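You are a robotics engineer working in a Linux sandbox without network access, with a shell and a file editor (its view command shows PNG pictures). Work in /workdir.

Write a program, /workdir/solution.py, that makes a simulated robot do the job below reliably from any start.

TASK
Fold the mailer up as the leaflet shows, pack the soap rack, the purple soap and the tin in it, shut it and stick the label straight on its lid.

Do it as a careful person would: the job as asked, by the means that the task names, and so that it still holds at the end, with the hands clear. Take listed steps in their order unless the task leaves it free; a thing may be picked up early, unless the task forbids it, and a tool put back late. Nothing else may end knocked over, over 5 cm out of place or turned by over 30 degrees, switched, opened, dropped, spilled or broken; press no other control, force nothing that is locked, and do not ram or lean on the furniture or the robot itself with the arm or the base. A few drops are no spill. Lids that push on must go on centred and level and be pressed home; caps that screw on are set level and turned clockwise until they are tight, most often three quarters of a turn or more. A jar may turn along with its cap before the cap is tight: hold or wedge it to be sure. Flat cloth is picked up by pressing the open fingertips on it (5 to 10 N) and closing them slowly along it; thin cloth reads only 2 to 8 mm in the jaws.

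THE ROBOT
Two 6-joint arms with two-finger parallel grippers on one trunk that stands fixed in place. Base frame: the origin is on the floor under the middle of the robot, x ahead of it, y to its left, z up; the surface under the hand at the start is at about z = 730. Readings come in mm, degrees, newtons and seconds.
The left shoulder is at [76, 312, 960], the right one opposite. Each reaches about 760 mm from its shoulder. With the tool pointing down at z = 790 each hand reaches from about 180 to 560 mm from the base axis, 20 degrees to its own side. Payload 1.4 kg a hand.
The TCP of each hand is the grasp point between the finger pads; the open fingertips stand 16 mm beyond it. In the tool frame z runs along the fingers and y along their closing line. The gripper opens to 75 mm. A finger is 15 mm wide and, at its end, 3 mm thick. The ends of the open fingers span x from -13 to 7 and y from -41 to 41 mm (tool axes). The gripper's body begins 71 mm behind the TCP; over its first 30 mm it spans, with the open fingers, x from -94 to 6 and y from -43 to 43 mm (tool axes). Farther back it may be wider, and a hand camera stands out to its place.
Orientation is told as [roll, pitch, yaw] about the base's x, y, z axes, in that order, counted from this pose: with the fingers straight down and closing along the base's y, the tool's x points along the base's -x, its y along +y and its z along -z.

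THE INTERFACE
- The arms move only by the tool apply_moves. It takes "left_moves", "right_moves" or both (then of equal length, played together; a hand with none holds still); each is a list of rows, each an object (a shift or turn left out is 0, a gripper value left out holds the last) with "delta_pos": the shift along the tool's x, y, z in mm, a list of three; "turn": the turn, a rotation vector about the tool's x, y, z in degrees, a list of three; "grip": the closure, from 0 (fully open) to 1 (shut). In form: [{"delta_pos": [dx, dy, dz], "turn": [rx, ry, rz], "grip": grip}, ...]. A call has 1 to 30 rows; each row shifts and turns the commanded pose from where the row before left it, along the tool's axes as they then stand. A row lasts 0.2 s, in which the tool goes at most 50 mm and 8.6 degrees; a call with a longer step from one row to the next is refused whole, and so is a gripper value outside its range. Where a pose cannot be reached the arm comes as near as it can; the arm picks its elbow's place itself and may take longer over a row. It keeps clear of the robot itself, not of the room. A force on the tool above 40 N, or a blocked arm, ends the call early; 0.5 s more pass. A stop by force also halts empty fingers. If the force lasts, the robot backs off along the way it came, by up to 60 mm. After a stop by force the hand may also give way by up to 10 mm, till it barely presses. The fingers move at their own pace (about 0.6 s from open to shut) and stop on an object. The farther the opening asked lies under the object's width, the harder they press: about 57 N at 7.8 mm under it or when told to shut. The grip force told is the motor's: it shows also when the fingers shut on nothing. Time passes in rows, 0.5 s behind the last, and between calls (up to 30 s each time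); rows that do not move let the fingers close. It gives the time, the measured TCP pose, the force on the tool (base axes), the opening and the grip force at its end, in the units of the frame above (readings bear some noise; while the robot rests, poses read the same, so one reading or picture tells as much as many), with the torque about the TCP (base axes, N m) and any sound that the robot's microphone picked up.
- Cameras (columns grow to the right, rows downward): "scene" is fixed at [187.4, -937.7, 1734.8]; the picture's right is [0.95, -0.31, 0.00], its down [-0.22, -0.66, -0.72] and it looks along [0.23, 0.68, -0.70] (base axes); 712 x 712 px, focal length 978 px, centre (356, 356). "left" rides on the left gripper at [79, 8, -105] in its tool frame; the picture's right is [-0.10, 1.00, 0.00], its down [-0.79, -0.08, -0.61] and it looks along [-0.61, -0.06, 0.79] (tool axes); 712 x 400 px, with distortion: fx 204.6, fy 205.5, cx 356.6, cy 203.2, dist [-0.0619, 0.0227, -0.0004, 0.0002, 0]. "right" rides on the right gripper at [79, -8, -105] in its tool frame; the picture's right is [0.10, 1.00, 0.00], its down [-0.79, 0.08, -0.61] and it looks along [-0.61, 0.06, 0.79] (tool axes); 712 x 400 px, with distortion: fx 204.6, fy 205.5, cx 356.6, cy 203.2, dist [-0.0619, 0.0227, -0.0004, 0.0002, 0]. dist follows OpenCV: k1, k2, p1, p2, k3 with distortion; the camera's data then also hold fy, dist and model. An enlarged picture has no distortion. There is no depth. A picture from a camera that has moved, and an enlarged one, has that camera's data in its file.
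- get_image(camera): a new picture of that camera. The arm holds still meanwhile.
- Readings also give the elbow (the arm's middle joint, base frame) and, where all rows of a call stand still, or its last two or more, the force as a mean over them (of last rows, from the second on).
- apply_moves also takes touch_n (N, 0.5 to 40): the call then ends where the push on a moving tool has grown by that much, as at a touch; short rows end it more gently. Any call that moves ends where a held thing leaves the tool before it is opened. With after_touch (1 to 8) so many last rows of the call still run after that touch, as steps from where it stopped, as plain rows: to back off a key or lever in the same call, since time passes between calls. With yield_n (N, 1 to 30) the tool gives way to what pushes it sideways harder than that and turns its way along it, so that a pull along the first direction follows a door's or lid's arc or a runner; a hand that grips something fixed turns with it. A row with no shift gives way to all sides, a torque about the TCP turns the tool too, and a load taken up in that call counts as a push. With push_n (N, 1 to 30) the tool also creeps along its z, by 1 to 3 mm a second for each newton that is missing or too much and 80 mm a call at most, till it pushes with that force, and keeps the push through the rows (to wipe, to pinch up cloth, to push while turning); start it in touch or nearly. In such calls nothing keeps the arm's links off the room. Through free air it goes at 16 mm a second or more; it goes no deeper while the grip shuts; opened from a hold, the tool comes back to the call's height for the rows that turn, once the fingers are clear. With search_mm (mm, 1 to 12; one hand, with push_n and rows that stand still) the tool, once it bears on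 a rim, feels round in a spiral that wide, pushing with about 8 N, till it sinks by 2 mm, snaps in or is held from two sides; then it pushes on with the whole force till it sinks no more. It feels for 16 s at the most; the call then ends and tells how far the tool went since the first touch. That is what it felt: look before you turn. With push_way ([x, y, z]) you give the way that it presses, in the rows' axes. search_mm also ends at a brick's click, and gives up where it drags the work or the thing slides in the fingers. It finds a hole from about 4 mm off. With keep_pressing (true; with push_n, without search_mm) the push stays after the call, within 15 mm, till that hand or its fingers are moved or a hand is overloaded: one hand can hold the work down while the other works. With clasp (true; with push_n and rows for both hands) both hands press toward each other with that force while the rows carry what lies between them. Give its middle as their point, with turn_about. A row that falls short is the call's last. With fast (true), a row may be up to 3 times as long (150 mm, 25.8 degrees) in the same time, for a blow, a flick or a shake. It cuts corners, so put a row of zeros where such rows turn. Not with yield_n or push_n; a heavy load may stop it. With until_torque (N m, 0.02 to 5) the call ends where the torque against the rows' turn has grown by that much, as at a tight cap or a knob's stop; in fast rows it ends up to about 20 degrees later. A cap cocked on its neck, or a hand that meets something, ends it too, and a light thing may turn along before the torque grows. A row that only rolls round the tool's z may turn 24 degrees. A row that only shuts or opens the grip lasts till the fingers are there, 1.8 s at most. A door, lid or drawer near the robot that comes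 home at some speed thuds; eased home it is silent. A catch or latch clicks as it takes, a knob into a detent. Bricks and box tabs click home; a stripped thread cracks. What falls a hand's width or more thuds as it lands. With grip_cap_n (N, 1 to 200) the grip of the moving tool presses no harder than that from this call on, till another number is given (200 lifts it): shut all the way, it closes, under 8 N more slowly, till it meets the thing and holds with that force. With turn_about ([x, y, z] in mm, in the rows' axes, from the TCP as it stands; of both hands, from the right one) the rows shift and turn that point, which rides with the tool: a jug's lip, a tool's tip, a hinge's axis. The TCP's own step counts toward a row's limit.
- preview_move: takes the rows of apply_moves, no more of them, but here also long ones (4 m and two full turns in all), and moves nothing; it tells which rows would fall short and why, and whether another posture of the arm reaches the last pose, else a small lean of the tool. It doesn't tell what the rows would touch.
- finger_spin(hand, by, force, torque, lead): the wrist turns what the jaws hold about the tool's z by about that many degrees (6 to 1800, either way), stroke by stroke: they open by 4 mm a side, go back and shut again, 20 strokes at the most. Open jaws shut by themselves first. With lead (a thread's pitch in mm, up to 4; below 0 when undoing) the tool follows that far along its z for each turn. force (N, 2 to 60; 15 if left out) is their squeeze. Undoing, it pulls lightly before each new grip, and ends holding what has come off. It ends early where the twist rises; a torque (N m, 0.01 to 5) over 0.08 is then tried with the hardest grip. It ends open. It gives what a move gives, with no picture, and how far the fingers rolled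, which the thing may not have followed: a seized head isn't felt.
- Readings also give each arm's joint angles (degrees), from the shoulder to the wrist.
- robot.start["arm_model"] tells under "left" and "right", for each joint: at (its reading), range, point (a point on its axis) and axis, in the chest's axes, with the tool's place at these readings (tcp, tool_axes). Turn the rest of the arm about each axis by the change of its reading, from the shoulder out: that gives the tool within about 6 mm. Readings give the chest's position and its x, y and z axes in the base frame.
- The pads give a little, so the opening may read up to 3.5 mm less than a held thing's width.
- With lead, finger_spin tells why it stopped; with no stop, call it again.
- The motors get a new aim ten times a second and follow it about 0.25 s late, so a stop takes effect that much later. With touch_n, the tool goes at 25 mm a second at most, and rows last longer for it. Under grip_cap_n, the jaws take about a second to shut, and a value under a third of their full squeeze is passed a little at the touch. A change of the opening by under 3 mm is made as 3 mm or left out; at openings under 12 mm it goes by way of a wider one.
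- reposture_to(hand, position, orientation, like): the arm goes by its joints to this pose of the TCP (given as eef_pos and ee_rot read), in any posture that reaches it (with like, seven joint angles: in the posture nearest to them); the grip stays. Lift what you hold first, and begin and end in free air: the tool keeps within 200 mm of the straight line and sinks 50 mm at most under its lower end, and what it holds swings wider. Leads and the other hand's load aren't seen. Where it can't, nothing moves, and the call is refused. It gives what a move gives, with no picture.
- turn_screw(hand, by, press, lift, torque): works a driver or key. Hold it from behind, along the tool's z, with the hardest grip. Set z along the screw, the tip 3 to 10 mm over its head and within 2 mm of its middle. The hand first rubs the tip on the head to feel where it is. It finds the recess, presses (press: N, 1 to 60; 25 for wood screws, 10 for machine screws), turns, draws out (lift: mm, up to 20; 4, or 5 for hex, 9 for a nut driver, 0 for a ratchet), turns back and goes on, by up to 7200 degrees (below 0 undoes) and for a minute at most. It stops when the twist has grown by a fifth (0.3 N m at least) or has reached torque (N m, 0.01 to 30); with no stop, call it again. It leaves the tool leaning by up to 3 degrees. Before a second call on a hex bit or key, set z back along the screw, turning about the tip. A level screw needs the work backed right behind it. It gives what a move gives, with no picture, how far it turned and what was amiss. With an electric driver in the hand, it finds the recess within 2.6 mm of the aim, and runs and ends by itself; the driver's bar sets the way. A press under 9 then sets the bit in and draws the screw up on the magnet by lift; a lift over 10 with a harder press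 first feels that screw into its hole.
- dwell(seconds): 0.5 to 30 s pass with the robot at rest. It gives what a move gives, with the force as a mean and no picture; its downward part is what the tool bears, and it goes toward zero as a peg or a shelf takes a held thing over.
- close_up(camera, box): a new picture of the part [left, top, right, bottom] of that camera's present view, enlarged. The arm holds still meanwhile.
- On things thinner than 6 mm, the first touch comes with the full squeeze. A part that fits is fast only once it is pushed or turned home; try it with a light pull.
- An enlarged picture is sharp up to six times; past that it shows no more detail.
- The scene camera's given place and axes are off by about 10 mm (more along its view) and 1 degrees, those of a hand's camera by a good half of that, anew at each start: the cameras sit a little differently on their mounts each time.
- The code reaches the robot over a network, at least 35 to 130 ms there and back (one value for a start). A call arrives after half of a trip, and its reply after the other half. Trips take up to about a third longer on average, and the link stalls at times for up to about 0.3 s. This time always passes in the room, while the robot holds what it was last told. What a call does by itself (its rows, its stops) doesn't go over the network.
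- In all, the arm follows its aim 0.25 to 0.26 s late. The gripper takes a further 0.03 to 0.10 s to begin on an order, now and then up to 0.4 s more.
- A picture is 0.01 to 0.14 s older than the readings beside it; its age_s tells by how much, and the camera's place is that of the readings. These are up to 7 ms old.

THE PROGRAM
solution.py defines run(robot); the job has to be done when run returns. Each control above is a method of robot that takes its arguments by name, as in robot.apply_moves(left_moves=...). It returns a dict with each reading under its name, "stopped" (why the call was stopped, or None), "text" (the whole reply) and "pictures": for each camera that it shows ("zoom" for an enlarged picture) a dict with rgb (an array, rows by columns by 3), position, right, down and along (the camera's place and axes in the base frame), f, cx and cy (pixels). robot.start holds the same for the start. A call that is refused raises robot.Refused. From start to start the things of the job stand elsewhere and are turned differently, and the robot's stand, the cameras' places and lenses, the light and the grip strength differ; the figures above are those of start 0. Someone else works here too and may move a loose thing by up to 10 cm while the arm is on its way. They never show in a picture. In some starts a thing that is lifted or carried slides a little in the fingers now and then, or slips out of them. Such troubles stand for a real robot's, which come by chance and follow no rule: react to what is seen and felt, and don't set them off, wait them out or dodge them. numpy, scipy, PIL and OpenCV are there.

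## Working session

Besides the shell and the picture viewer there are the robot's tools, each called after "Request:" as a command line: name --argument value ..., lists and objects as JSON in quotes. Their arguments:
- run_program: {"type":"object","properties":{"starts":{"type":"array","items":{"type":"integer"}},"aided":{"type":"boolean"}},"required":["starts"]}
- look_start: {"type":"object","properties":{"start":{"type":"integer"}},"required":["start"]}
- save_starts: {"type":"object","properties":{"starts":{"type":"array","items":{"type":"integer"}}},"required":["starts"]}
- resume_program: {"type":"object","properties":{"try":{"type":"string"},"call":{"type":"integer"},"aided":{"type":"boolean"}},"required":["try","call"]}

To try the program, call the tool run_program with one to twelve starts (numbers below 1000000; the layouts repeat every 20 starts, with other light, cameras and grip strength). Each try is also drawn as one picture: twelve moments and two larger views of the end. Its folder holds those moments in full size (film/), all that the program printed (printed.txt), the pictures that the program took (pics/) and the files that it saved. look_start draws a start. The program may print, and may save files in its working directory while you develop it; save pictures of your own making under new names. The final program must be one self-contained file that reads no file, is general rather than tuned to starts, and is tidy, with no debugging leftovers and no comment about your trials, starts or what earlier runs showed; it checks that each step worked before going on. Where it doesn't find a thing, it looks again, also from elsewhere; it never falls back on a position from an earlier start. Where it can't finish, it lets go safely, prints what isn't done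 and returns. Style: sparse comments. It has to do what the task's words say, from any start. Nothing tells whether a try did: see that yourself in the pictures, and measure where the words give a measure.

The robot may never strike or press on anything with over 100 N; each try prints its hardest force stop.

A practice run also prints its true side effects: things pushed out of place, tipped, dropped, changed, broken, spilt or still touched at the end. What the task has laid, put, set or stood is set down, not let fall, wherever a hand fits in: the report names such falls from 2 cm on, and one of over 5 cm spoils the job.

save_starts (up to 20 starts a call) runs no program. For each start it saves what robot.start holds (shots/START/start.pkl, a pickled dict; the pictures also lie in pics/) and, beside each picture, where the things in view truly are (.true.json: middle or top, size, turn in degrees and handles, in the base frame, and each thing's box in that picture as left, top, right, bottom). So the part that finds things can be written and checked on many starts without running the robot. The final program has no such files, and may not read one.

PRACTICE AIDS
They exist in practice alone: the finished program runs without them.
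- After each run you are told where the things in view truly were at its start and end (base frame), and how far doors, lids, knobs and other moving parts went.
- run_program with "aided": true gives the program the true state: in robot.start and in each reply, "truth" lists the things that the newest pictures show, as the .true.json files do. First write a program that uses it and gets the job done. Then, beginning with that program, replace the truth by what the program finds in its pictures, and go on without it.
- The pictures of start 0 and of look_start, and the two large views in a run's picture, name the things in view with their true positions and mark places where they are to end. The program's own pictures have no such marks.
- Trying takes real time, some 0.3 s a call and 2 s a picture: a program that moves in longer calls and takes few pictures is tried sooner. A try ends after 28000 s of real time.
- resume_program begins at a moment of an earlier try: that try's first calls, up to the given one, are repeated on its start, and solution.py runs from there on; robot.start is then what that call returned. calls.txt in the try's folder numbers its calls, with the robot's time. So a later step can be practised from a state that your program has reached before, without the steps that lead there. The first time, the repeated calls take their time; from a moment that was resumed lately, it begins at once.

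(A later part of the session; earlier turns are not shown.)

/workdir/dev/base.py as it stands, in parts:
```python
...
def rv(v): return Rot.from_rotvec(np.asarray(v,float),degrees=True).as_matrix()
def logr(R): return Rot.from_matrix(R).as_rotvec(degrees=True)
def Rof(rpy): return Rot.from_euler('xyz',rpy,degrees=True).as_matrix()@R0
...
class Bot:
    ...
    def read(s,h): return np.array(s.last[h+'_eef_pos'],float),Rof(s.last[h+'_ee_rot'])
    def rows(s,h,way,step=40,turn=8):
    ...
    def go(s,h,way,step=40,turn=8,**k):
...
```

```bash
cd /workdir; ls runs/003_start1; head -c 700 runs/003_start1/printed.txt; python3 -c "
import cv2,numpy as np,pickle
L=pickle.load(open('runs/003_start1/e1.pkl','rb'))
ims=[cv2.resize(r['pictures']['zoom']['rgb'][...,::-1],(534,534),interpolation=cv2.INTER_AREA) for r in L[6::2]]
cv2.imwrite('v/a.png',np.vstack([np.hstack(ims[:3]),np.hstack([ims[4],ims[5],ims[6]])]))
ims=[r['pictures']['right']['rgb'][...,::-1] for r in L[7::2]]
cv2.imwrite('v/b.png',np.vstack([np.hstack(ims[:2]),np.hstack([ims[2],ims[4]])]))
for r in L[:6]: print([t['name'] for t in r['truth']])
"
```

```text
calls.txt
e1.pkl
film
film.png
pics
printed.txt
solution.py
every row is in reach
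{'stopped': None, 'text': 'right hand would fall short: row 1 (row 1: joint 4 at its end (1 is at the shoulder); short by 460.0 mm and 0.0 degrees; no clear posture reaches the last pose from here)', 'right hand would fall short': 'row 1 (row 1: joint 4 at its end (1 is at the shoulder); short by 460.0 mm and 0.0 degrees; no clear posture reaches the last pose from here)', 'truth': [{'name': 'mailer', 'centre': [452.0, -55.0, 731.0], 'size': [166.0, 91.0, 3.0], 'yaw': -89.0, 'tilt': 0, 'foot_top_z': [730.0, 733.0]}, {'name': 'soap rack', 'centre': [564.0, 272.0, 750.0], 'size': [76.0, 50.0, 16.0], 'yaw': -83.0, 'tilt': 0, 'foot_top_z': [742.0, 758.0]}, {'name': 'mailer ['mailer', 'soap rack', 'mailer inside', 'purple soap', 'tin', 'label', 'mailer right front ear', 'mailer front wall', 'mailer right outer wall', 'mailer right wall top', 'mailer left front ear', 'mailer right inner wall', 'mailer right back ear', 'mailer back wall', 'mailer left outer wall', 'mailer left wall top']
['mailer', 'soap rack', 'mailer inside', 'purple soap', 'tin', 'label', 'mailer right front ear', 'mailer front wall', 'mailer right outer wall', 'mailer right wall top', 'mailer left front ear', 'mailer right inner wall', 'mailer right back ear', 'mailer back wall', 'mailer left outer wall', 'mailer left wall top']
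['mailer', 'soap rack', 'mailer inside', 'purple soap', 'tin', 'label', 'mailer right front ear', 'mailer front wall', 'mailer right outer wall', 'mailer right wall top', 'mailer left front ear', 'mailer right inner wall', 'mailer right back ear', 'mailer back wall', 'mailer left outer wall', 'mailer left wall top']
['mailer', 'soap rack', 'mailer inside', 'purple soap', 'tin', 'label', 'mailer right front ear', 'mailer front wall', 'mailer right outer wall', 'mailer right wall top', 'mailer left front ear', 'mailer right inner wall', 'mailer right back ear', 'mailer back wall', 'mailer left outer wall', 'mailer left wall top']
['mailer', 'soap rack', 'mailer inside', 'purple soap', 'tin', 'label', 'mailer right front ear', 'mailer front wall', 'mailer right outer wall', 'mailer right wall top', 'mailer left front ear', 'mailer right inner wall', 'mailer right back ear', 'mailer back wall', 'mailer left outer wall', 'mailer left wall top']
['mailer', 'soap rack', 'mailer inside', 'purple soap', 'tin', 'label', 'mailer right front ear', 'mailer front wall', 'mailer right outer wall', 'mailer right wall top', 'mailer left front ear', 'mailer right inner wall', 'mailer right back ear', 'mailer back wall', 'mailer left outer wall', 'mailer left wall top']
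```

View /workdir/v/a.png

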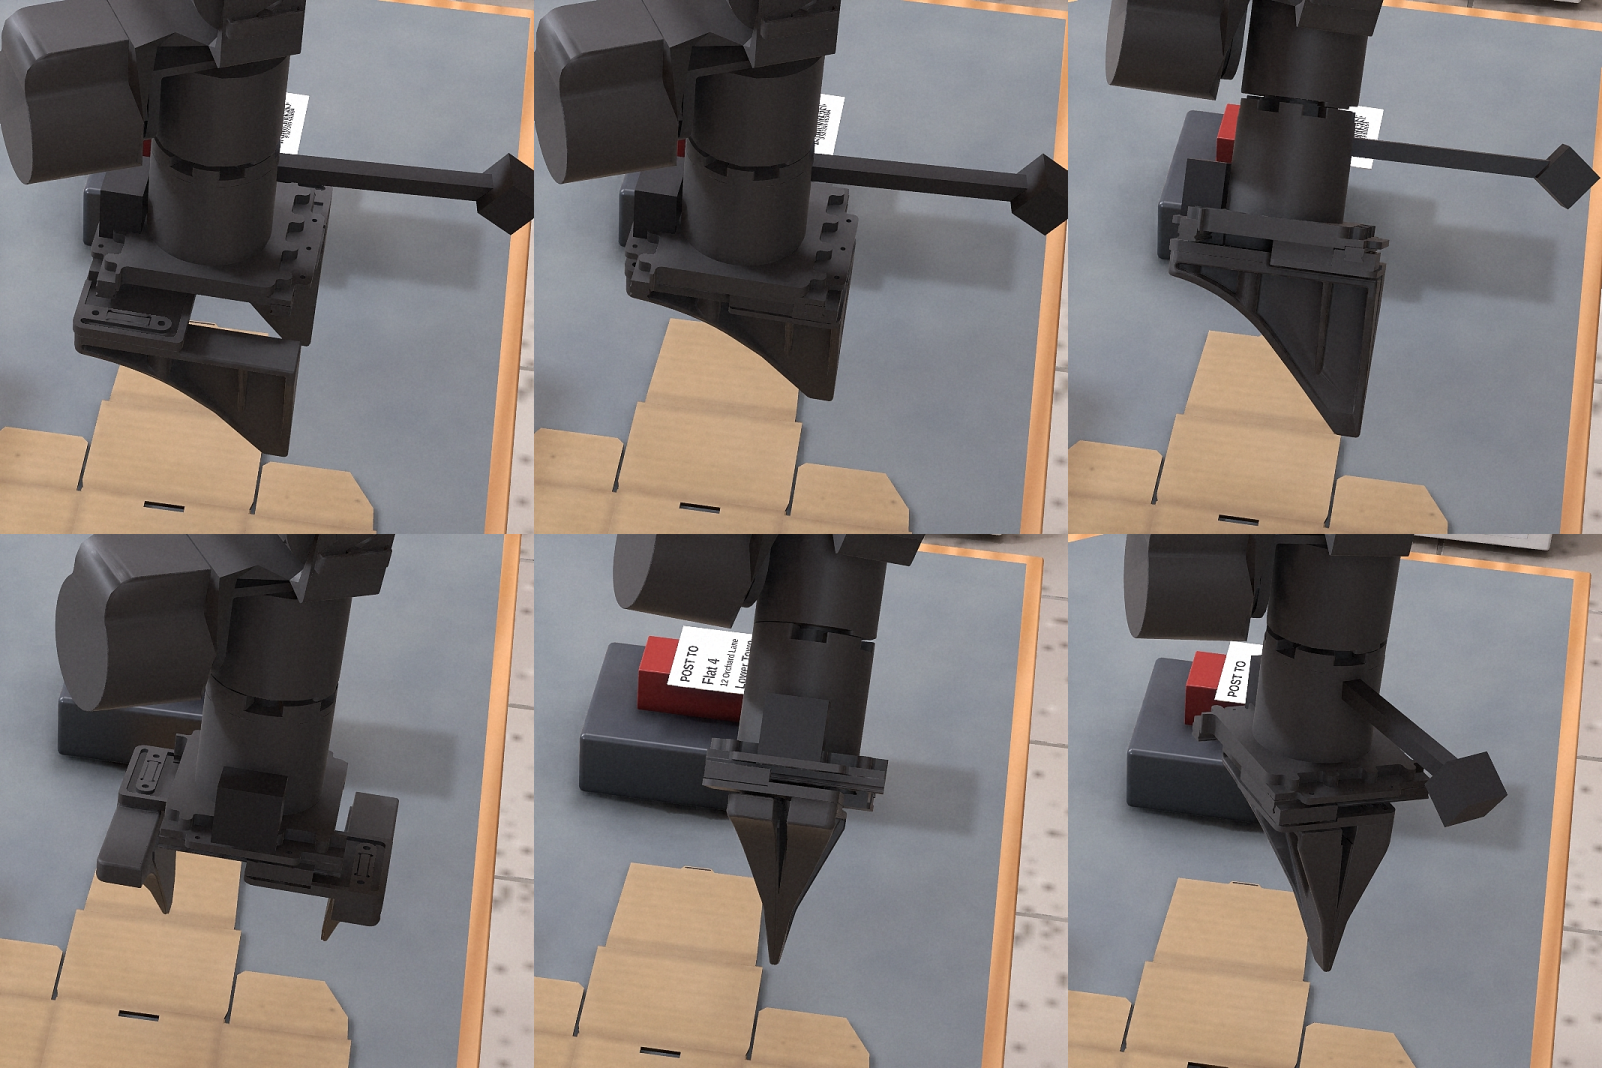

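View /workdir/v/b.png

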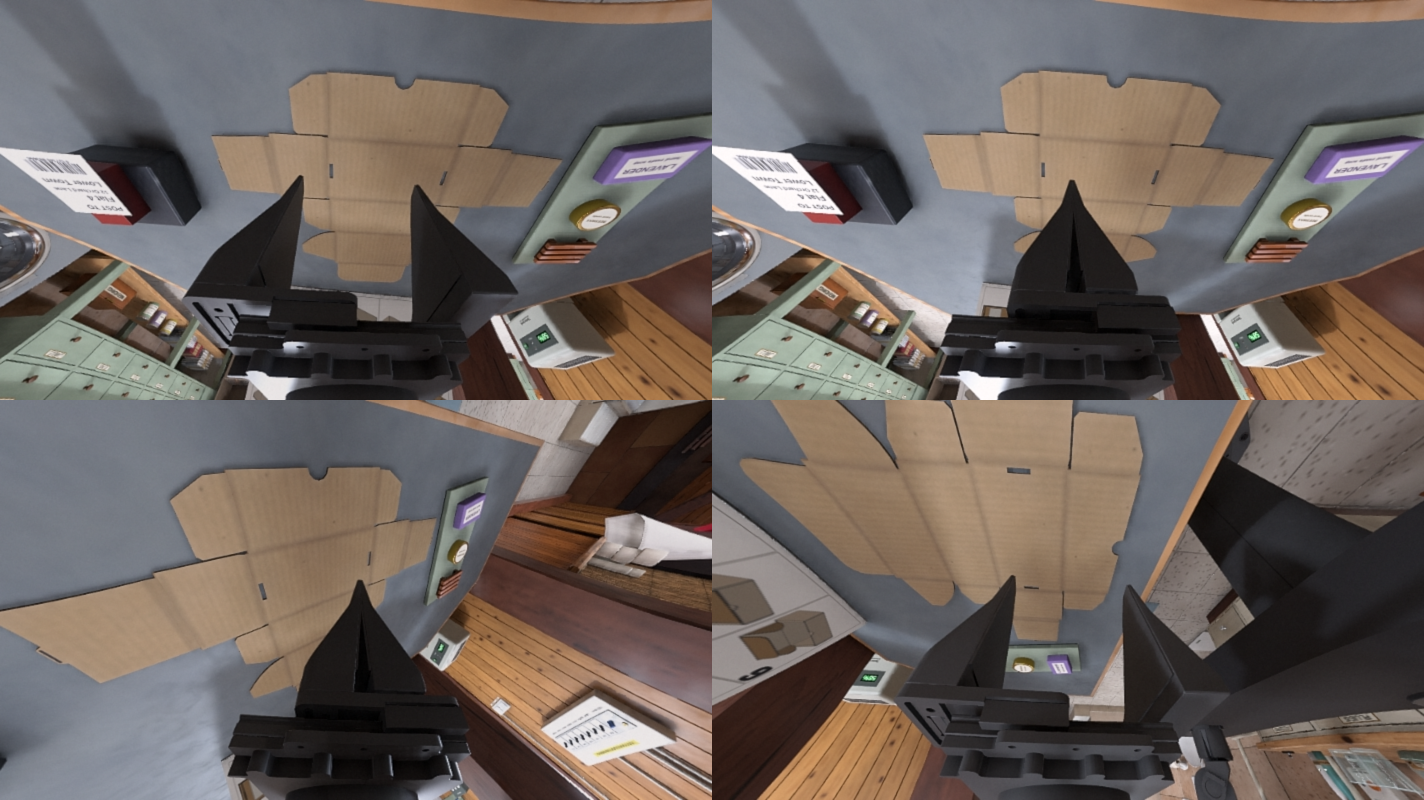

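```bash
cd /workdir; cat > dev/geo.py <<'EOF'
import numpy as np,json,collections
from scipy.optimize import least_squares
S=[]
for s in range(20):
    T={}
    for c in ['scene','right','left']:
        for t in json.load(open(f'shots/{s}/pics/000_{c}.true.json'))['things']: T[t['name']]=t
    S.append(T)
pose=[[*T['mailer']['centre'][:2],np.radians(T['mailer']['yaw']+90)] for T in S]
def pts(T):
    for n,t in T.items():
        if n.startswith('mailer'):
            for k in ('centre','pivot','top'):
                if k in t: yield (n,k),np.array(t[k][:2])
            if 'handles' in t: yield (n,'h'),np.array(t['handles'][0][:2])
def loc(p,P): c,s=np.cos(P[2]),np.sin(P[2]); d=p-P[:2]; return np.array([c*d[0]+s*d[1],-s*d[0]+c*d[1]])
pose=np.array(pose)
for it in range(8):
    A=collections.defaultdict(list)
    for T,P in zip(S,pose):
        for k,p in pts(T): A[k].append(loc(p,P))
    M={k:np.mean(v,0) for k,v in A.items()}
    for i,T in enumerate(S):
        pose[i]=least_squares(lambda P:np.concatenate([loc(p,P)-M[k] for k,p in pts(T)]),pose[i]).x
for k in sorted(M): print(k,M[k].round(1),len(A[k]))
np.save('dev/poses.npy',pose); print(np.c_[pose[:,:2],np.degrees(pose[:,2])].round(1)[:3])
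EOF
python3 dev/geo.py
cat > dev/rect.py <<'EOF'
import numpy as np,cv2,pickle
L=pickle.load(open('runs/003_start1/e1.pkl','rb'))
P=np.load('dev/poses.npy')[1]
k=3
X,Y=np.meshgrid(np.arange(-130,280,1/k),np.arange(250,-250,-1/k))
c,s=np.cos(P[2]),np.sin(P[2])
W=np.stack([P[0]+c*X-s*Y,P[1]+s*X+c*Y,np.full_like(X,732.5)],-1)
out=np.zeros(X.shape+(3,),np.uint8)
for r in [L[1],L[0],L[2],L[3]]:
    C=r['pictures']['zoom']; d=W-C['position']; z=d@C['along']
    u=C['cx']+C['f']*(d@C['right'])/z-.5; v=C['cy']+C['f']*(d@C['down'])/z-.5
    im=cv2.remap(C['rgb'],u.astype('f4'),v.astype('f4'),cv2.INTER_LINEAR)
    m=(u>1)&(u<710)&(v>1)&(v<710); out[m]=im[m]
cv2.imwrite('v/a.png',out[...,::-1])
EOF
python3 dev/rect.py
```

```text
('mailer', 'centre') [ 0. -0.] 20
('mailer back wall', 'centre') [80.4  0.1] 10
('mailer back wall', 'pivot') [45.5 -0. ] 10
('mailer front wall', 'centre') [-79.7   0. ] 20
('mailer front wall', 'pivot') [-45.4  -0.1] 20
('mailer inside', 'top') [ 4.1 -0.1] 20
('mailer left back ear', 'centre') [78.4 99.7] 11
('mailer left back ear', 'h') [ 74.7 113.5] 11
('mailer left back ear', 'pivot') [80.7 80. ] 11
('mailer left front ear', 'centre') [-78.5  99.7] 19
('mailer left front ear', 'h') [-74.8 113.3] 19
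('mailer left front ear', 'pivot') [-80.8  79.8] 19
('mailer left inner wall', 'centre') [-1.000e-01  1.928e+02] 12
('mailer left inner wall', 'h') [-1.000e-01  2.192e+02] 12
('mailer left inner wall', 'pivot') [  0. 159.] 12
('mailer left lid wing', 'centre') [157.2  97. ] 4
('mailer left lid wing', 'h') [164.2 124.2] 4
('mailer left lid wing', 'pivot') [156.8  72.1] 4
('mailer left outer wall', 'centre') [-1.00e-01  1.18e+02] 18
('mailer left outer wall', 'pivot') [-0.1 83.2] 18
('mailer left wall top', 'centre') [-1.000e-01  1.558e+02] 17
('mailer left wall top', 'pivot') [ -0.2 152.3] 17
('mailer lid', 'centre') [158.5  -0.3] 2
('mailer lid', 'pivot') [114.5   0.2] 2
('mailer right back ear', 'centre') [ 78.4 -99.8] 9
('mailer right back ear', 'h') [  74.9 -113.4] 9
('mailer right back ear', 'pivot') [ 80.8 -79.9] 9
('mailer right front ear', 'centre') [ -78.2 -100. ] 17
('mailer right front ear', 'h') [ -74.5 -113.6] 17
('mailer right front ear', 'pivot') [-80.5 -80. ] 17
('mailer right inner wall', 'centre') [   0.4 -192.8] 15
('mailer right inner wall', 'h') [   0.3 -219.3] 15
('mailer right inner wall', 'pivot') [ 1.000e-01 -1.589e+02] 15
('mailer right lid wing', 'centre') [157.3 -96.9] 2
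('mailer right lid wing', 'h') [ 165.  -123.8] 2
('mailer right lid wing', 'pivot') [156.9 -71.5] 2
('mailer right outer wall', 'centre') [   0.2 -118.1] 15
('mailer right outer wall', 'pivot') [  0.3 -83.3] 15
('mailer right wall top', 'centre') [   0.2 -155.9] 14
('mailer right wall top', 'pivot') [   0.3 -152.5] 14
[[410.1 -73.6 -26.7]
 [451.7 -55.3   1.1]
 [404.3 -31.2  29.2]]
```

View /workdir/v/a.png

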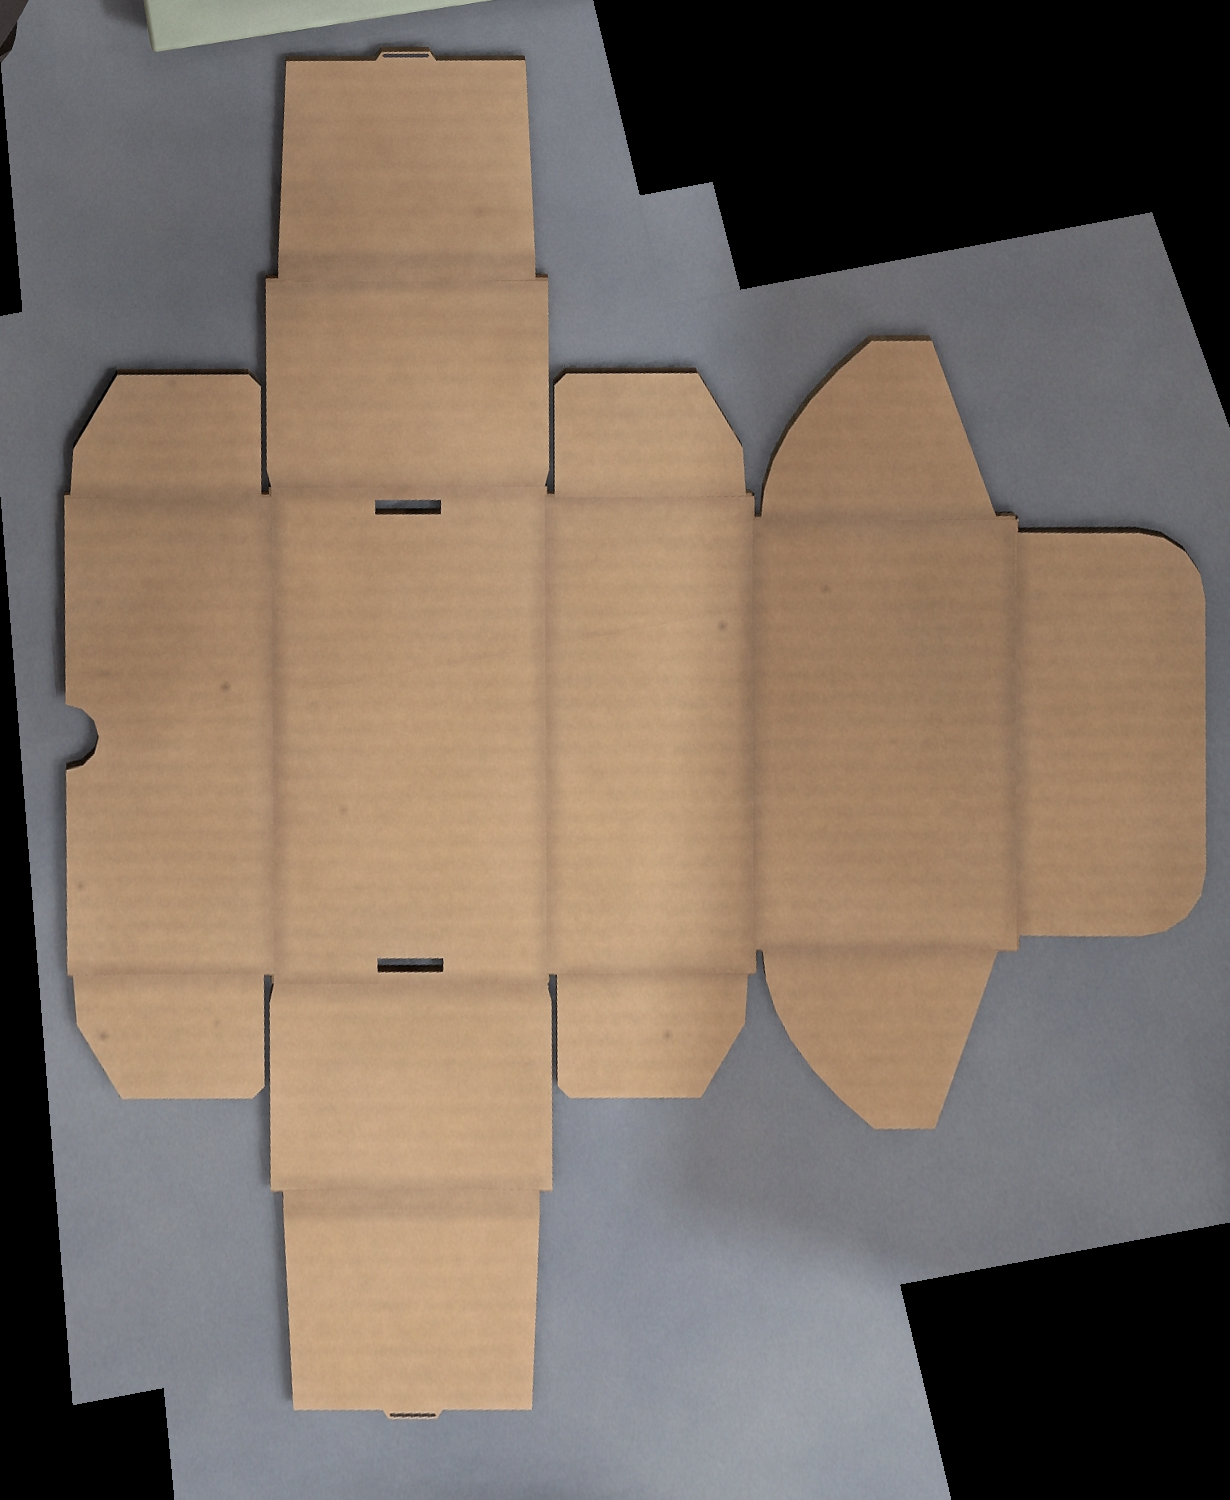

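```bash
cd /workdir
cat > dev/kin.py <<'EOF'
SIDE={'left':1,'right':-1}
LIM=np.array([[-148,173],[-88,118],[2,175],[-88,88],[2,178],[-118,118]],float)
FORE,KINK=np.hypot(245,60),np.degrees(np.arctan2(60,245))
W45,W5T,TOFF=74.1,166.0,44.5
def fk(h,q,frames=False):
    s=SIDE[h]; R=rv([0,0,-s*q[0]]); p=np.array([60.,300*s,960]); F=[(p,R[:,2]*-s)]
    p=p+R@[20,0,0]; F.append((p,R[:,1])); R=R@rv([0,q[1],0])
    p=p+R@[0,0,264]; F.append((p,R[:,1])); R=R@rv([0,q[2],0])
    p=p+R@[-60,0,245]; F.append((p,R[:,1])); R=R@rv([0,q[3],0])
    p=p+R@[0,0,W45]; F.append((p,-s*R[:,0])); R=R@rv([-s*(q[4]-90),0,0])
    F.append((p,-s*R[:,2])); R=R@rv([0,0,-s*q[5]])
    p=p+R@[TOFF,0,W5T]
    return (p,R,F) if frames else (p,R)
def ik(h,p,R):
    s=SIDE[h]; w=p-R@[TOFF,0,W5T]-[60,300*s,960]
    psi=np.degrees(np.arctan2(w[1],w[0])); M=rv([0,0,-psi])@R; z=M[:,2]
    b=np.degrees(np.arctan2(z[0],z[2]))%360; a5=np.degrees(np.arcsin(np.clip(-z[1],-1,1)))
    N=(rv([0,b,0])@rv([a5,0,0])).T@M; a6=np.degrees(np.arctan2(N[1,0],N[0,0]))
    r=np.hypot(w[0],w[1])-20-W45*np.sin(np.radians(b)); u=w[2]-W45*np.cos(np.radians(b)); d=np.hypot(r,u)
    c=(d*d-264**2-FORE**2)/(2*264*FORE); e=np.arccos(np.clip(c,-1,1))
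    q2=np.degrees(np.arctan2(r,u)-np.arctan2(FORE*np.sin(e),264+FORE*np.cos(e))); q3=np.degrees(e)+KINK
    q=np.array([-s*psi,q2,q3,b-q2-q3,90-s*a5,-s*a6])
    margin=min((q-LIM[:,0]).min(),(LIM[:,1]-q).min(),264+FORE-d)
    return q,margin
EOF
cat > dev/t.py <<'EOF'
exec(open('dev/base.py').read());exec(open('dev/kin.py').read())
S=[pickle.load(open(f'shots/{s}/start.pkl','rb')) for s in range(20)]
S+=[r['state'] for r in pickle.load(open('runs/003_start1/e1.pkl','rb'))[7::2]]
for st in S[::3]+S[-6:]:
  for h in SIDE:
    q=np.delete(st[h+'_joint angles'],2); p,R=fk(h,q); P=np.array(st[h+'_eef_pos']); Q=Rof(st[h+'_ee_rot'])
    print(h,q,(Q.T@(p-P)).round(1),logr(R@Q.T).round(1),(ik(h,P,Q)[0]-q).round(1),st['chest position'])
print([st['pictures']['scene']['position'].round().tolist()+[st['pictures']['scene']['f']] for st in S[:20]])
print([(st['pictures']['left']['f'],st['pictures']['right']['f']) for st in S[:20]])
EOF
python3 dev/t.py
```

```text
left [-35.3   5.2  97.1  77.8  90.2 -34.9] [ 0.5 -0.1 -0.2] [ 0.  -0.  -0.1] [ 0.   0.1 -0.1 -0.  -0.   0.1] [-0.0, 0.2, 960.0]
right [28.4 11.3 91.  77.4 89.5 28.1] [ 0.2 -0.4 -0.3] [-0.  -0.  -0.1] [ 0.   0.1 -0.  -0.  -0.  -0.1] [-0.0, 0.2, 960.0]
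left [26.7  8.7 85.8 85.1 89.3 26.4] [ 0.6  0.2 -0.1] [-0. -0. -0.] [-0.   0.2 -0.2  0.  -0.  -0. ] [0.1, -0.1, 959.9]
right [31.2 15.8 94.1 69.8 89.3 30.5] [ 0.6 -0.   0.1] [-0.   0.1  0. ] [-0.   0.  -0.  -0.1  0.  -0. ] [0.1, -0.1, 959.9]
left [-34.9   5.3  99.1  76.2  90.7 -34.3] [ 1.1 -0.1 -0.1] [ 0.  -0.   0.1] [ 0.1  0.2 -0.2  0.  -0.  -0. ] [0.0, 0.2, 960.0]
right [29.  12.5 82.2 85.  89.5 28.6] [ 0.6 -0.2 -0.3] [-0. -0.  0.] [-0.   0.1 -0.1 -0.  -0.  -0. ] [0.0, 0.2, 960.0]
left [16.4 14.  96.6 69.1 90.4 16.1] [ 0.4 -0.1 -0.2] [0. 0. 0.] [-0.   0.1 -0.  -0.  -0.  -0. ] [-0.0, -0.0, 960.1]
right [-29.3   5.6  96.1  78.3  90.6 -28.8] [ 0.5  0.1 -0. ] [-0.   0.1 -0. ] [-0.   0.1 -0.1 -0.1 -0.1 -0. ] [-0.0, -0.0, 960.1]
left [20.7 19.7 88.9 71.  90.5 20.2] [ 0.1 -0.  -0.6] [ 0. -0.  0.] [-0.   0.1  0.  -0.1 -0.  -0. ] [0.1, 0.0, 960.0]
right [33.4 19.4 89.3 71.  90.3 32.6] [ 0.6  0.2 -0.3] [ 0. -0. -0.] [-0.1  0.1 -0.1 -0.  -0.  -0.1] [0.1, 0.0, 960.0]
left [21.4 21.  87.2 71.5 89.9 20.9] [ 0.4 -0.   0.1] [0.  0.1 0. ] [-0.   0.  -0.1  0.   0.  -0. ] [0.2, 0.0, 960.0]
right [-31.7   5.8  90.4  83.7  90.6 -31.2] [ 1.  -0.  -0.1] [ 0.  0. -0.] [ 0.1  0.1 -0.1 -0.   0.   0.1] [0.2, 0.0, 960.0]
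left [-35.7   5.2  95.   80.3  90.6 -35.1] [ 0.5  0.2 -0.5] [ 0.  -0.   0.1] [ 0.1  0.1  0.  -0.1  0.   0. ] [0.1, 0.0, 960.1]
right [22.4 22.4 85.2 72.1 89.4 21.8] [ 0.6 -0.1 -0.2] [-0.  0.  0.] [-0.   0.1 -0.1 -0.  -0.  -0. ] [0.1, 0.0, 960.1]
left [-36.5   5.2  98.9  75.7  90.7 -35.9] [ 0.7 -0.2 -0.1] [-0.  0.  0.] [ 0.   0.1 -0.1 -0.1 -0.   0. ] [-0.1, 0.0, 960.0]
right [27.8 37.9 78.2 64.2 89.8 27.9] [ 0.5 -0.  -0.3] [-0.1 -0.   0. ] [-0.1  0.1 -0.1  0.  -0.1 -0.1] [-0.1, 0.0, 960.0]
left [-36.5   5.2  98.9  75.7  90.7 -35.9] [ 0.7 -0.2 -0.1] [-0.  0.  0.] [ 0.   0.1 -0.1 -0.1 -0.   0. ] [-0.1, 0.0, 960.0]
right [ 31.1  29.6  92.9  50.8  78.9 -57.7] [ 0.3 -0.4 -0.4] [ 0.  -0.1  0. ] [ 0.1  0.1 -0.   0.  -0.   0.1] [-0.1, 0.0, 960.0]
left [-36.5   5.2  98.9  75.7  90.7 -35.9] [ 0.7 -0.2 -0.1] [-0.  0.  0.] [ 0.   0.1 -0.1 -0.1 -0.   0. ] [-0.1, 0.0, 960.0]
right [27.8 37.9 78.2 64.2 89.8 27.9] [ 0.5 -0.  -0.3] [-0.1 -0.   0. ] [-0.1  0.1 -0.1  0.  -0.1 -0.1] [-0.1, 0.0, 960.0]
left [-36.5   5.2  98.9  75.7  90.7 -35.9] [ 0.7 -0.2 -0.1] [-0.  0.  0.] [ 0.   0.1 -0.1 -0.1 -0.   0. ] [-0.1, 0.0, 960.0]
right [13.8 32.4 99.4 38.3 52.7 18.3] [ 0.5 -0.1 -0.5] [-0.  -0.1  0. ] [ 0.   0.2 -0.2  0.1 -0.   0.1] [-0.1, 0.0, 960.0]
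left [-36.5   5.2  98.9  75.7  90.7 -35.9] [ 0.6 -0.2 -0.1] [-0.  0.  0.] [ 0.   0.1 -0.1 -0.1 -0.   0. ] [-0.1, 0.0, 960.0]
right [ 35.2  54.4  53.5  85.9 109.4  37.3] [ 0.2 -0.4 -0.3] [-0.1 -0.  -0.1] [-0.   0.1 -0.1 -0.  -0.  -0.1] [-0.1, 0.0, 960.0]
left [-36.5   5.2  98.9  75.7  90.7 -35.9] [ 0.7 -0.2 -0.1] [-0.  0.  0.] [ 0.   0.1 -0.1 -0.1 -0.   0. ] [-0.1, 0.0, 960.0]
right [ 31.1  29.6  92.9  50.8  78.9 -57.7] [ 0.3 -0.4 -0.4] [ 0.  -0.1  0. ] [ 0.1  0.1 -0.   0.  -0.   0.1] [-0.1, 0.0, 960.0]
left [-36.5   5.2  98.9  75.7  90.7 -35.9] [ 0.7 -0.2 -0.1] [-0.  0.  0.] [ 0.   0.1 -0.1 -0.1 -0.   0. ] [-0.1, 0.0, 960.0]
right [ 19.1  21.7 110.4  32.1  50.2 -64.2] [ 0.6 -0.1 -0.1] [ 0. -0.  0.] [ 0.1 -0.  -0.  -0.   0.   0.2] [-0.1, 0.0, 960.0]
left [-36.5   5.2  98.9  75.7  90.7 -35.9] [ 0.6 -0.2 -0.1] [-0.  0.  0.] [ 0.   0.1 -0.1 -0.1 -0.   0. ] [-0.1, 0.0, 960.0]
right [ 19.1  26.5 100.1  48.   76.2  78.7] [ 0.5 -0.4 -0.1] [-0.  0.  0.] [-0.1  0.1 -0.1 -0.  -0.  -0. ] [-0.1, 0.0, 960.0]
[[187.0, -938.0, 1735.0, 978.1], [350.0, 667.0, 1592.0, 812.8], [277.0, -702.0, 1513.0, 726.9], [11.0, 1193.0, 1864.0, 978.1], [81.0, -805.0, 1797.0, 978.1], [150.0, -669.0, 1514.0, 805.0], [167.0, -1027.0, 1580.0, 978.1], [184.0, -791.0, 1354.0, 703.2], [87.0, 830.0, 1652.0, 978.1], [158.0, -555.0, 1567.0, 696.1], [362.0, -670.0, 1555.0, 732.6], [172.0, -709.0, 1411.0, 978.1], [358.0, -694.0, 1517.0, 739.5], [23.0, -1661.0, 2318.0, 978.1], [234.0, -768.0, 1353.0, 762.3], [-394.0, 1418.0, 2146.0, 978.1], [279.0, 635.0, 1381.0, 701.6], [-65.0, -1022.0, 1514.0, 978.1], [136.0, 530.0, 1624.0, 686.4], [206.0, -696.0, 1455.0, 866.0]]
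[(204.6, 204.6), (204.6, 204.6), (204.6, 204.6), (204.6, 204.6), (204.6, 204.6), (204.6, 204.6), (204.6, 204.6), (204.6, 204.6), (204.6, 204.6), (204.6, 204.6), (204.6, 204.6), (204.6, 204.6), (204.6, 204.6), (204.6, 204.6), (204.6, 204.6), (204.6, 204.6), (204.6, 204.6), (204.6, 204.6), (204.6, 204.6), (204.6, 204.6)]
```

```bash
cd /workdir; sed -i 's/W45,W5T,TOFF=74.1,166.0,44.5/W45,W5T,TOFF=74.1,166.2,44.0/' dev/kin.py
cat > dev/e2.py <<'EOF'
def pathok(h,a,b):
    v=logr(a[1].T@b[1])
    return all(ik(h,a[0]+(b[0]-a[0])*t,a[1]@rv(v*t))[1]>1 for t in np.linspace(0,1,25))
def run(robot):
    b=Bot(robot); L=[]; rng=np.random.default_rng(1)
    c=np.array(robot.start['truth'][0]['centre'])
    home={h:(np.array([250.,SIDE[h]*330,960]),Rof([0,0,0])) for h in SIDE}
    for h in SIDE:
        if h=='left': 
            for g in (SIDE if b.cmd['right'][0][1]<b.cmd['left'][0][1] else SIDE): pass
    way={h:b.rows(h,[home[h]]) for h in SIDE}; n=max(map(len,way.values()))
    b.last=robot.apply_moves(**{h+'_moves':way[h]+[{}]*(n-len(way[h])) for h in SIDE})
    L.append(robot.get_image(camera='scene'))
    for h in SIDE:
        b.go(h,[(np.array([330.,SIDE[h]*60-40,930]),Rof([0,0,0]))])
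        k=0
        while k<16:
            p=c+[rng.uniform(-110,60),rng.uniform(-110,110),rng.uniform(50,130)]
            R=rv([0,0,rng.uniform(-80,80)])@Rof([rng.uniform(-30,30),rng.uniform(-40,15),0])
            if not pathok(h,b.cmd[h],(p,R)): continue
            b.go(h,[(p,R,k%2)]*3); r=robot.get_image(camera=h); r['state']=b.last; r['cmd']=b.cmd[h]; L.append(r); k+=1
        p,R=b.cmd[h]
        b.go(h,[(np.array([330.,SIDE[h]*60-40,930]),Rof([0,0,0])),home[h]])
    pickle.dump(L,open('e2.pkl','wb')); print(' '*2000)
EOF
cat dev/base.py dev/kin.py dev/e2.py > solution.py
```

```text
(no output)
```

Request:
run_program --starts '[1,12,19]' --aided true

```text
start 1: the program ran to its end; ended at 96 s after 70 calls; force stops 0; side effects: none; picture: runs/004_start1/film.png
truly, at the start (base frame, mm): mailer middle [452.0, -55.0, 731.0], turned -89.0 degrees; soap rack middle [564.0, 272.0, 750.0], turned -83.0 degrees; mailer inside top [456.0, -55.0, 733.0], turned -89.0 degrees; purple soap middle [397.0, 243.0, 750.0], turned -76.0 degrees; tin middle [480.0, 258.0, 750.0], turned -90.0 degrees; label middle [453.0, -390.0, 806.0], turned -90.0 degrees; mailer right front ear middle [375.0, -157.0, 731.0], turned to -0.0 degrees (shut 90.0, open 0.0); mailer front wall middle [372.0, -57.0, 731.0], turned to -0.0 degrees (shut 90.0, open 0.0); mailer right outer wall middle [454.0, -173.0, 731.0], turned to -0.0 degrees (shut 90.0, open 0.0); mailer right wall top middle [455.0, -211.0, 731.0], turned to -0.0 degrees (shut 90.0, open 0.0); mailer left front ear middle [371.0, 43.0, 731.0], turned to -0.0 degrees (shut 90.0, open 0.0); mailer right inner wall middle [456.0, -248.0, 731.0], turned to -0.0 degrees (shut 90.0, open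 0.0); mailer right back ear middle [532.0, -154.0, 731.0], turned to 0.0 degrees (shut 90.0, open 0.0); mailer back wall middle [532.0, -54.0, 731.0], turned to -0.0 degrees (shut 90.0, open 0.0); mailer left outer wall middle [449.0, 63.0, 731.0], turned to -0.0 degrees (shut 90.0, open 0.0); mailer left wall top middle [449.0, 100.0, 731.0], turned to 0.0 degrees (shut 90.0, open 0.0)
truly, at the end (base frame, mm): mailer middle [452.0, -55.0, 731.0], turned -89.0 degrees; soap rack middle [564.0, 272.0, 750.0], turned -83.0 degrees; mailer inside top [456.0, -55.0, 733.0], turned -89.0 degrees; purple soap middle [397.0, 243.0, 750.0], turned -76.0 degrees; tin middle [480.0, 258.0, 750.0], turned -90.0 degrees; label middle [453.0, -390.0, 806.0], turned -90.0 degrees; mailer right front ear middle [375.0, -157.0, 731.0], turned to -0.0 degrees (shut 90.0, open 0.0); label feeder middle [490.0, -390.0, 767.0], turned -90.0 degrees; mailer right inner wall middle [456.0, -248.0, 731.0], turned to -0.0 degrees (shut 90.0, open 0.0); mailer right wall top middle [455.0, -211.0, 731.0], turned to -0.0 degrees (shut 90.0, open 0.0); order board middle [480.0, 258.0, 736.0], turned -80.0 degrees; mailer right outer wall middle [454.0, -173.0, 731.0], turned to -0.0 degrees (shut 90.0, open 0.0); mailer left inner wall middle [448.0, 137.0, 731.0], turned to 0.0 degrees (shut 90.0, open 0.0); mailer front wall middle [372.0, -57.0, 731.0], turned to -0.0 degrees (shut 90.0, open 0.0); mailer left wall top middle [449.0, 100.0, 731.0], turned to 0.0 degrees (shut 90.0, open 0.0); mailer left front ear middle [371.0, 43.0, 731.0], turned to -0.0 degrees (shut 90.0, open 0.0)
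truly, parts that move: mailer right front ear turns from 90 (shut) to 0 (open) degrees: -0 at the start, -0 to -0 on the way, -0 at the end; mailer front wall turns from 90 (shut) to 0 (open) degrees: -0 at the start, -0 to -0 on the way, -0 at the end; mailer right outer wall turns from 90 (shut) to 0 (open) degrees: -0 at the start, -0 to -0 on the way, -0 at the end; mailer right wall top turns from 90 (shut) to 0 (open) degrees: -0 at the start, -0 to -0 on the way, -0 at the end; mailer left front ear turns from 90 (shut) to 0 (open) degrees: -0 at the start, -0 to -0 on the way, -0 at the end; mailer right inner wall turns from 90 (shut) to 0 (open) degrees: -0 at the start, -0 to -0 on the way, -0 at the end; mailer right back ear turns from 90 (shut) to 0 (open) degrees: 0 at the start, 0 to 0 on the way, 0 at the end; mailer back wall turns from 90 (shut) to 0 (open) degrees: -0 at the start, -0 to -0 on the way, -0 at the end
.2   0.  -10.1] [-0.8 -0.1  0.6] F [5.0, 4.1, -1.4] q [37.8, 43.8, 0.0, 81.0, 51.7, 99.3, 37.4]
right cmd [ 447.5 -110.   812.9] off [-0.5  0.1  4.4] [-0.3 -1.  -0.4] F [-8.6, -3.6, -0.2] q [26.0, 49.4, 0.0, 70.9, 59.8, 78.8, -45.8]
right cmd [ 353.1 -153.5  797.9] off [ 2.6  3.4 -1.6] [0.3 0.3 0.6] F [3.6, 0.9, -2.6] q [38.4, 13.7, 0.0, 149.4, -15.4, 126.9, 74.1]
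right cmd [ 250. -330.  960.] off [ 7.3  0.9 -0.9] [-1.  -0.9 -2.6] F [3.7, -1.3, 2.9] q [-6.7, -7.0, 0.0, 115.7, 70.3, 90.9, -4.2]

start 12: the program ran to its end; ended at 96 s after 70 calls; force stops 0; side effects: none; picture: runs/004_start12/film.png
truly, at the start (base frame, mm): mailer middle [468.0, -43.0, 731.0], turned -87.0 degrees; soap rack middle [541.0, 250.0, 750.0], turned -94.0 degrees; mailer inside top [472.0, -43.0, 733.0], turned -87.0 degrees; purple soap middle [371.0, 252.0, 750.0], turned -87.0 degrees; tin middle [456.0, 251.0, 750.0], turned -101.0 degrees; label middle [453.0, -390.0, 806.0], turned -90.0 degrees; mailer right front ear middle [395.0, -147.0, 731.0], turned to -0.0 degrees (shut 90.0, open 0.0); mailer front wall middle [388.0, -47.0, 731.0], turned to -0.0 degrees (shut 90.0, open 0.0); mailer left inner wall middle [457.0, 150.0, 731.0], turned to 0.0 degrees (shut 90.0, open 0.0); mailer left wall top middle [459.0, 113.0, 731.0], turned to 0.0 degrees (shut 90.0, open 0.0); order board middle [456.0, 251.0, 736.0], turned -91.0 degrees; mailer left front ear middle [384.0, 52.0, 731.0], turned to -0.0 degrees (shut 90.0, open 0.0); mailer left outer wall middle [461.0, 75.0, 731.0], turned to -0.0 degrees (shut 90.0, open 0.0); mailer right outer wall middle [475.0, -161.0, 731.0], turned to -0.0 degrees (shut 90.0, open 0.0); mailer right wall top middle [477.0, -198.0, 731.0], turned to -0.0 degrees (shut 90.0, open 0.0); mailer right inner wall middle [479.0, -235.0, 731.0], turned to -0.0 degrees (shut 90.0, open 0.0)
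truly, at the end (base frame, mm): mailer middle [468.0, -43.0, 731.0], turned -87.0 degrees; soap rack middle [541.0, 250.0, 750.0], turned -94.0 degrees; mailer inside top [472.0, -43.0, 733.0], turned -87.0 degrees; purple soap middle [371.0, 252.0, 750.0], turned -87.0 degrees; tin middle [456.0, 251.0, 750.0], turned -101.0 degrees; label middle [453.0, -390.0, 806.0], turned -90.0 degrees; label feeder middle [490.0, -390.0, 767.0], turned -90.0 degrees; order board middle [456.0, 251.0, 736.0], turned -91.0 degrees; mailer right front ear middle [395.0, -147.0, 731.0], turned to -0.0 degrees (shut 90.0, open 0.0); mailer right inner wall middle [479.0, -235.0, 731.0], turned to -0.0 degrees (shut 90.0, open 0.0); mailer right wall top middle [477.0, -198.0, 731.0], turned to -0.0 degrees (shut 90.0, open 0.0); mailer right outer wall middle [475.0, -161.0, 731.0], turned to -0.0 degrees (shut 90.0, open 0.0); mailer left inner wall middle [457.0, 150.0, 731.0], turned to 0.0 degrees (shut 90.0, open 0.0); mailer left wall top middle [459.0, 113.0, 731.0], turned to 0.0 degrees (shut 90.0, open 0.0); mailer front wall middle [388.0, -47.0, 731.0], turned to -0.0 degrees (shut 90.0, open 0.0); mailer left front ear middle [384.0, 52.0, 731.0], turned to -0.0 degrees (shut 90.0, open 0.0)
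truly, parts that move: mailer right front ear turns from 90 (shut) to 0 (open) degrees: -0 at the start, -0 to -0 on the way, -0 at the end; mailer front wall turns from 90 (shut) to 0 (open) degrees: -0 at the start, -0 to -0 on the way, -0 at the end; mailer left inner wall turns from 90 (shut) to 0 (open) degrees: 0 at the start, 0 to 0 on the way, 0 at the end; mailer left wall top turns from 90 (shut) to 0 (open) degrees: 0 at the start, 0 to 0 on the way, 0 at the end; mailer left front ear turns from 90 (shut) to 0 (open) degrees: -0 at the start, -0 to -0 on the way, -0 at the end; mailer left outer wall turns from 90 (shut) to 0 (open) degrees: -0 at the start, -0 to -0 on the way, -0 at the end; mailer right outer wall turns from 90 (shut) to 0 (open) degrees: -0 at the start, -0 to -0 on the way, -0 at the end; mailer right wall top turns from 90 (shut) to 0 (open) degrees: -0 at the start, -0 to -0 on the way, -0 at the end
 off [-1.   2.3  6.9] [ 1.2 -0.   1. ] F [-6.9, -8.8, 1.1] q [49.3, 53.5, 0.0, 69.8, 28.5, 119.0, 7.8]
right cmd [405.1 -31.9 825.6] off [ 1.2  1.2 -9.7] [-1.   0.1  0.8] F [7.1, 7.1, -1.9] q [37.9, 48.9, 0.0, 71.9, 56.1, 99.3, 37.3]
right cmd [463.5 -98.  812.9] off [-0.6  2.2  6.2] [-0.2 -1.  -0.6] F [-7.8, -3.3, -0.5] q [26.6, 54.6, 0.0, 60.8, 64.5, 78.8, -45.1]
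right cmd [ 250. -330.  960.] off [ 6.9  5.  -1.1] [ 0.3 -0.9 -2.4] F [4.5, 0.2, 1.7] q [-6.6, -7.1, 0.0, 115.9, 70.3, 89.7, -4.1]

start 19: the program ran to its end; ended at 102 s after 70 calls; force stops 0; side effects: none; picture: runs/004_start19/film.png
truly, at the start (base frame, mm): mailer middle [466.0, -96.0, 731.0], turned -93.0 degrees; soap rack middle [545.0, 260.0, 750.0], turned -93.0 degrees; mailer inside top [470.0, -96.0, 733.0], turned -93.0 degrees; purple soap middle [375.0, 260.0, 750.0], turned -86.0 degrees; tin middle [460.0, 260.0, 750.0], turned -100.0 degrees; label middle [463.0, -400.0, 806.0], turned -77.0 degrees; order board middle [460.0, 260.0, 736.0], turned -90.0 degrees; mailer left inner wall middle [475.0, 97.0, 731.0], turned to -0.0 degrees (shut 90.0, open 0.0); mailer front wall middle [387.0, -92.0, 731.0], turned to -0.0 degrees (shut 90.0, open 0.0); mailer left wall top middle [473.0, 60.0, 731.0], turned to -0.0 degrees (shut 90.0, open 0.0); mailer right front ear middle [384.0, -192.0, 731.0], turned to -0.0 degrees (shut 90.0, open 0.0); mailer left front ear middle [392.0, 7.0, 731.0], turned to -0.0 degrees (shut 90.0, open 0.0); mailer left outer wall middle [472.0, 22.0, 731.0], turned to -0.0 degrees (shut 90.0, open 0.0); mailer right outer wall middle [461.0, -214.0, 731.0], turned to -0.0 degrees (shut 90.0, open 0.0); mailer right wall top middle [459.0, -252.0, 731.0], turned to -0.0 degrees (shut 90.0, open 0.0); mailer right inner wall middle [458.0, -288.0, 731.0], turned to -0.0 degrees (shut 90.0, open 0.0)
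truly, at the end (base frame, mm): mailer middle [466.0, -96.0, 731.0], turned -93.0 degrees; soap rack middle [545.0, 260.0, 750.0], turned -93.0 degrees; mailer inside top [470.0, -96.0, 733.0], turned -93.0 degrees; purple soap middle [375.0, 260.0, 750.0], turned -86.0 degrees; tin middle [460.0, 260.0, 750.0], turned -100.0 degrees; label middle [463.0, -400.0, 806.0], turned -77.0 degrees; mailer right front ear middle [384.0, -192.0, 731.0], turned to -0.0 degrees (shut 90.0, open 0.0); mailer right inner wall middle [458.0, -288.0, 731.0], turned to -0.0 degrees (shut 90.0, open 0.0); order board middle [460.0, 260.0, 736.0], turned -90.0 degrees; mailer right wall top middle [459.0, -252.0, 731.0], turned to -0.0 degrees (shut 90.0, open 0.0); label feeder middle [499.0, -392.0, 767.0], turned -77.0 degrees; mailer right outer wall middle [461.0, -214.0, 731.0], turned to -0.0 degrees (shut 90.0, open 0.0); mailer front wall middle [387.0, -92.0, 731.0], turned to -0.0 degrees (shut 90.0, open 0.0); mailer right back ear middle [540.0, -199.0, 731.0], turned to 0.0 degrees (shut 90.0, open 0.0); mailer left inner wall middle [475.0, 97.0, 731.0], turned to -0.0 degrees (shut 90.0, open 0.0); mailer left wall top middle [473.0, 60.0, 731.0], turned to -0.0 degrees (shut 90.0, open 0.0)
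truly, parts that move: mailer left inner wall turns from 90 (shut) to 0 (open) degrees: -0 at the start, -0 to -0 on the way, -0 at the end; mailer front wall turns from 90 (shut) to 0 (open) degrees: -0 at the start, -0 to -0 on the way, -0 at the end; mailer left wall top turns from 90 (shut) to 0 (open) degrees: -0 at the start, -0 to -0 on the way, -0 at the end; mailer right front ear turns from 90 (shut) to 0 (open) degrees: -0 at the start, -0 to -0 on the way, -0 at the end; mailer left front ear turns from 90 (shut) to 0 (open) degrees: -0 at the start, -0 to -0 on the way, -0 at the end; mailer left outer wall turns from 90 (shut) to 0 (open) degrees: -0 at the start, -0 to -0 on the way, -0 at the end; mailer right outer wall turns from 90 (shut) to 0 (open) degrees: -0 at the start, -0 to -0 on the way, -0 at the end; mailer right wall top turns from 90 (shut) to 0 (open) degrees: -0 at the start, -0 to -0 on the way, -0 at the end
off [-0.2  0.8  5.3] [-0.2 -0.9 -0.4] F [-8.4, -1.6, 0.3] q [20.7, 49.1, 0.0, 71.2, 61.0, 78.8, -51.2]
right cmd [ 367.1 -194.5  797.9] off [-1.5  0.5 -5.9] [-0.3  1.4  0.9] F [4.2, 0.1, -2.1] q [28.4, 12.5, 0.0, 153.9, -23.1, 121.0, 63.8]
right cmd [402.2 -79.2 845.4] off [0.5 1.5 4.5] [-0.1 -1.6 -0.1] F [-9.9, -4.5, -0.4] q [27.9, 52.4, 0.0, 60.5, 79.8, 91.5, 64.9]
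right cmd [ 250. -330.  960.] off [7.2 2.5 1. ] [-0.8 -0.8 -2.3] F [3.1, -0.6, 3.0] q [-6.4, -7.0, 0.0, 115.3, 70.8, 90.7, -4.1]
```

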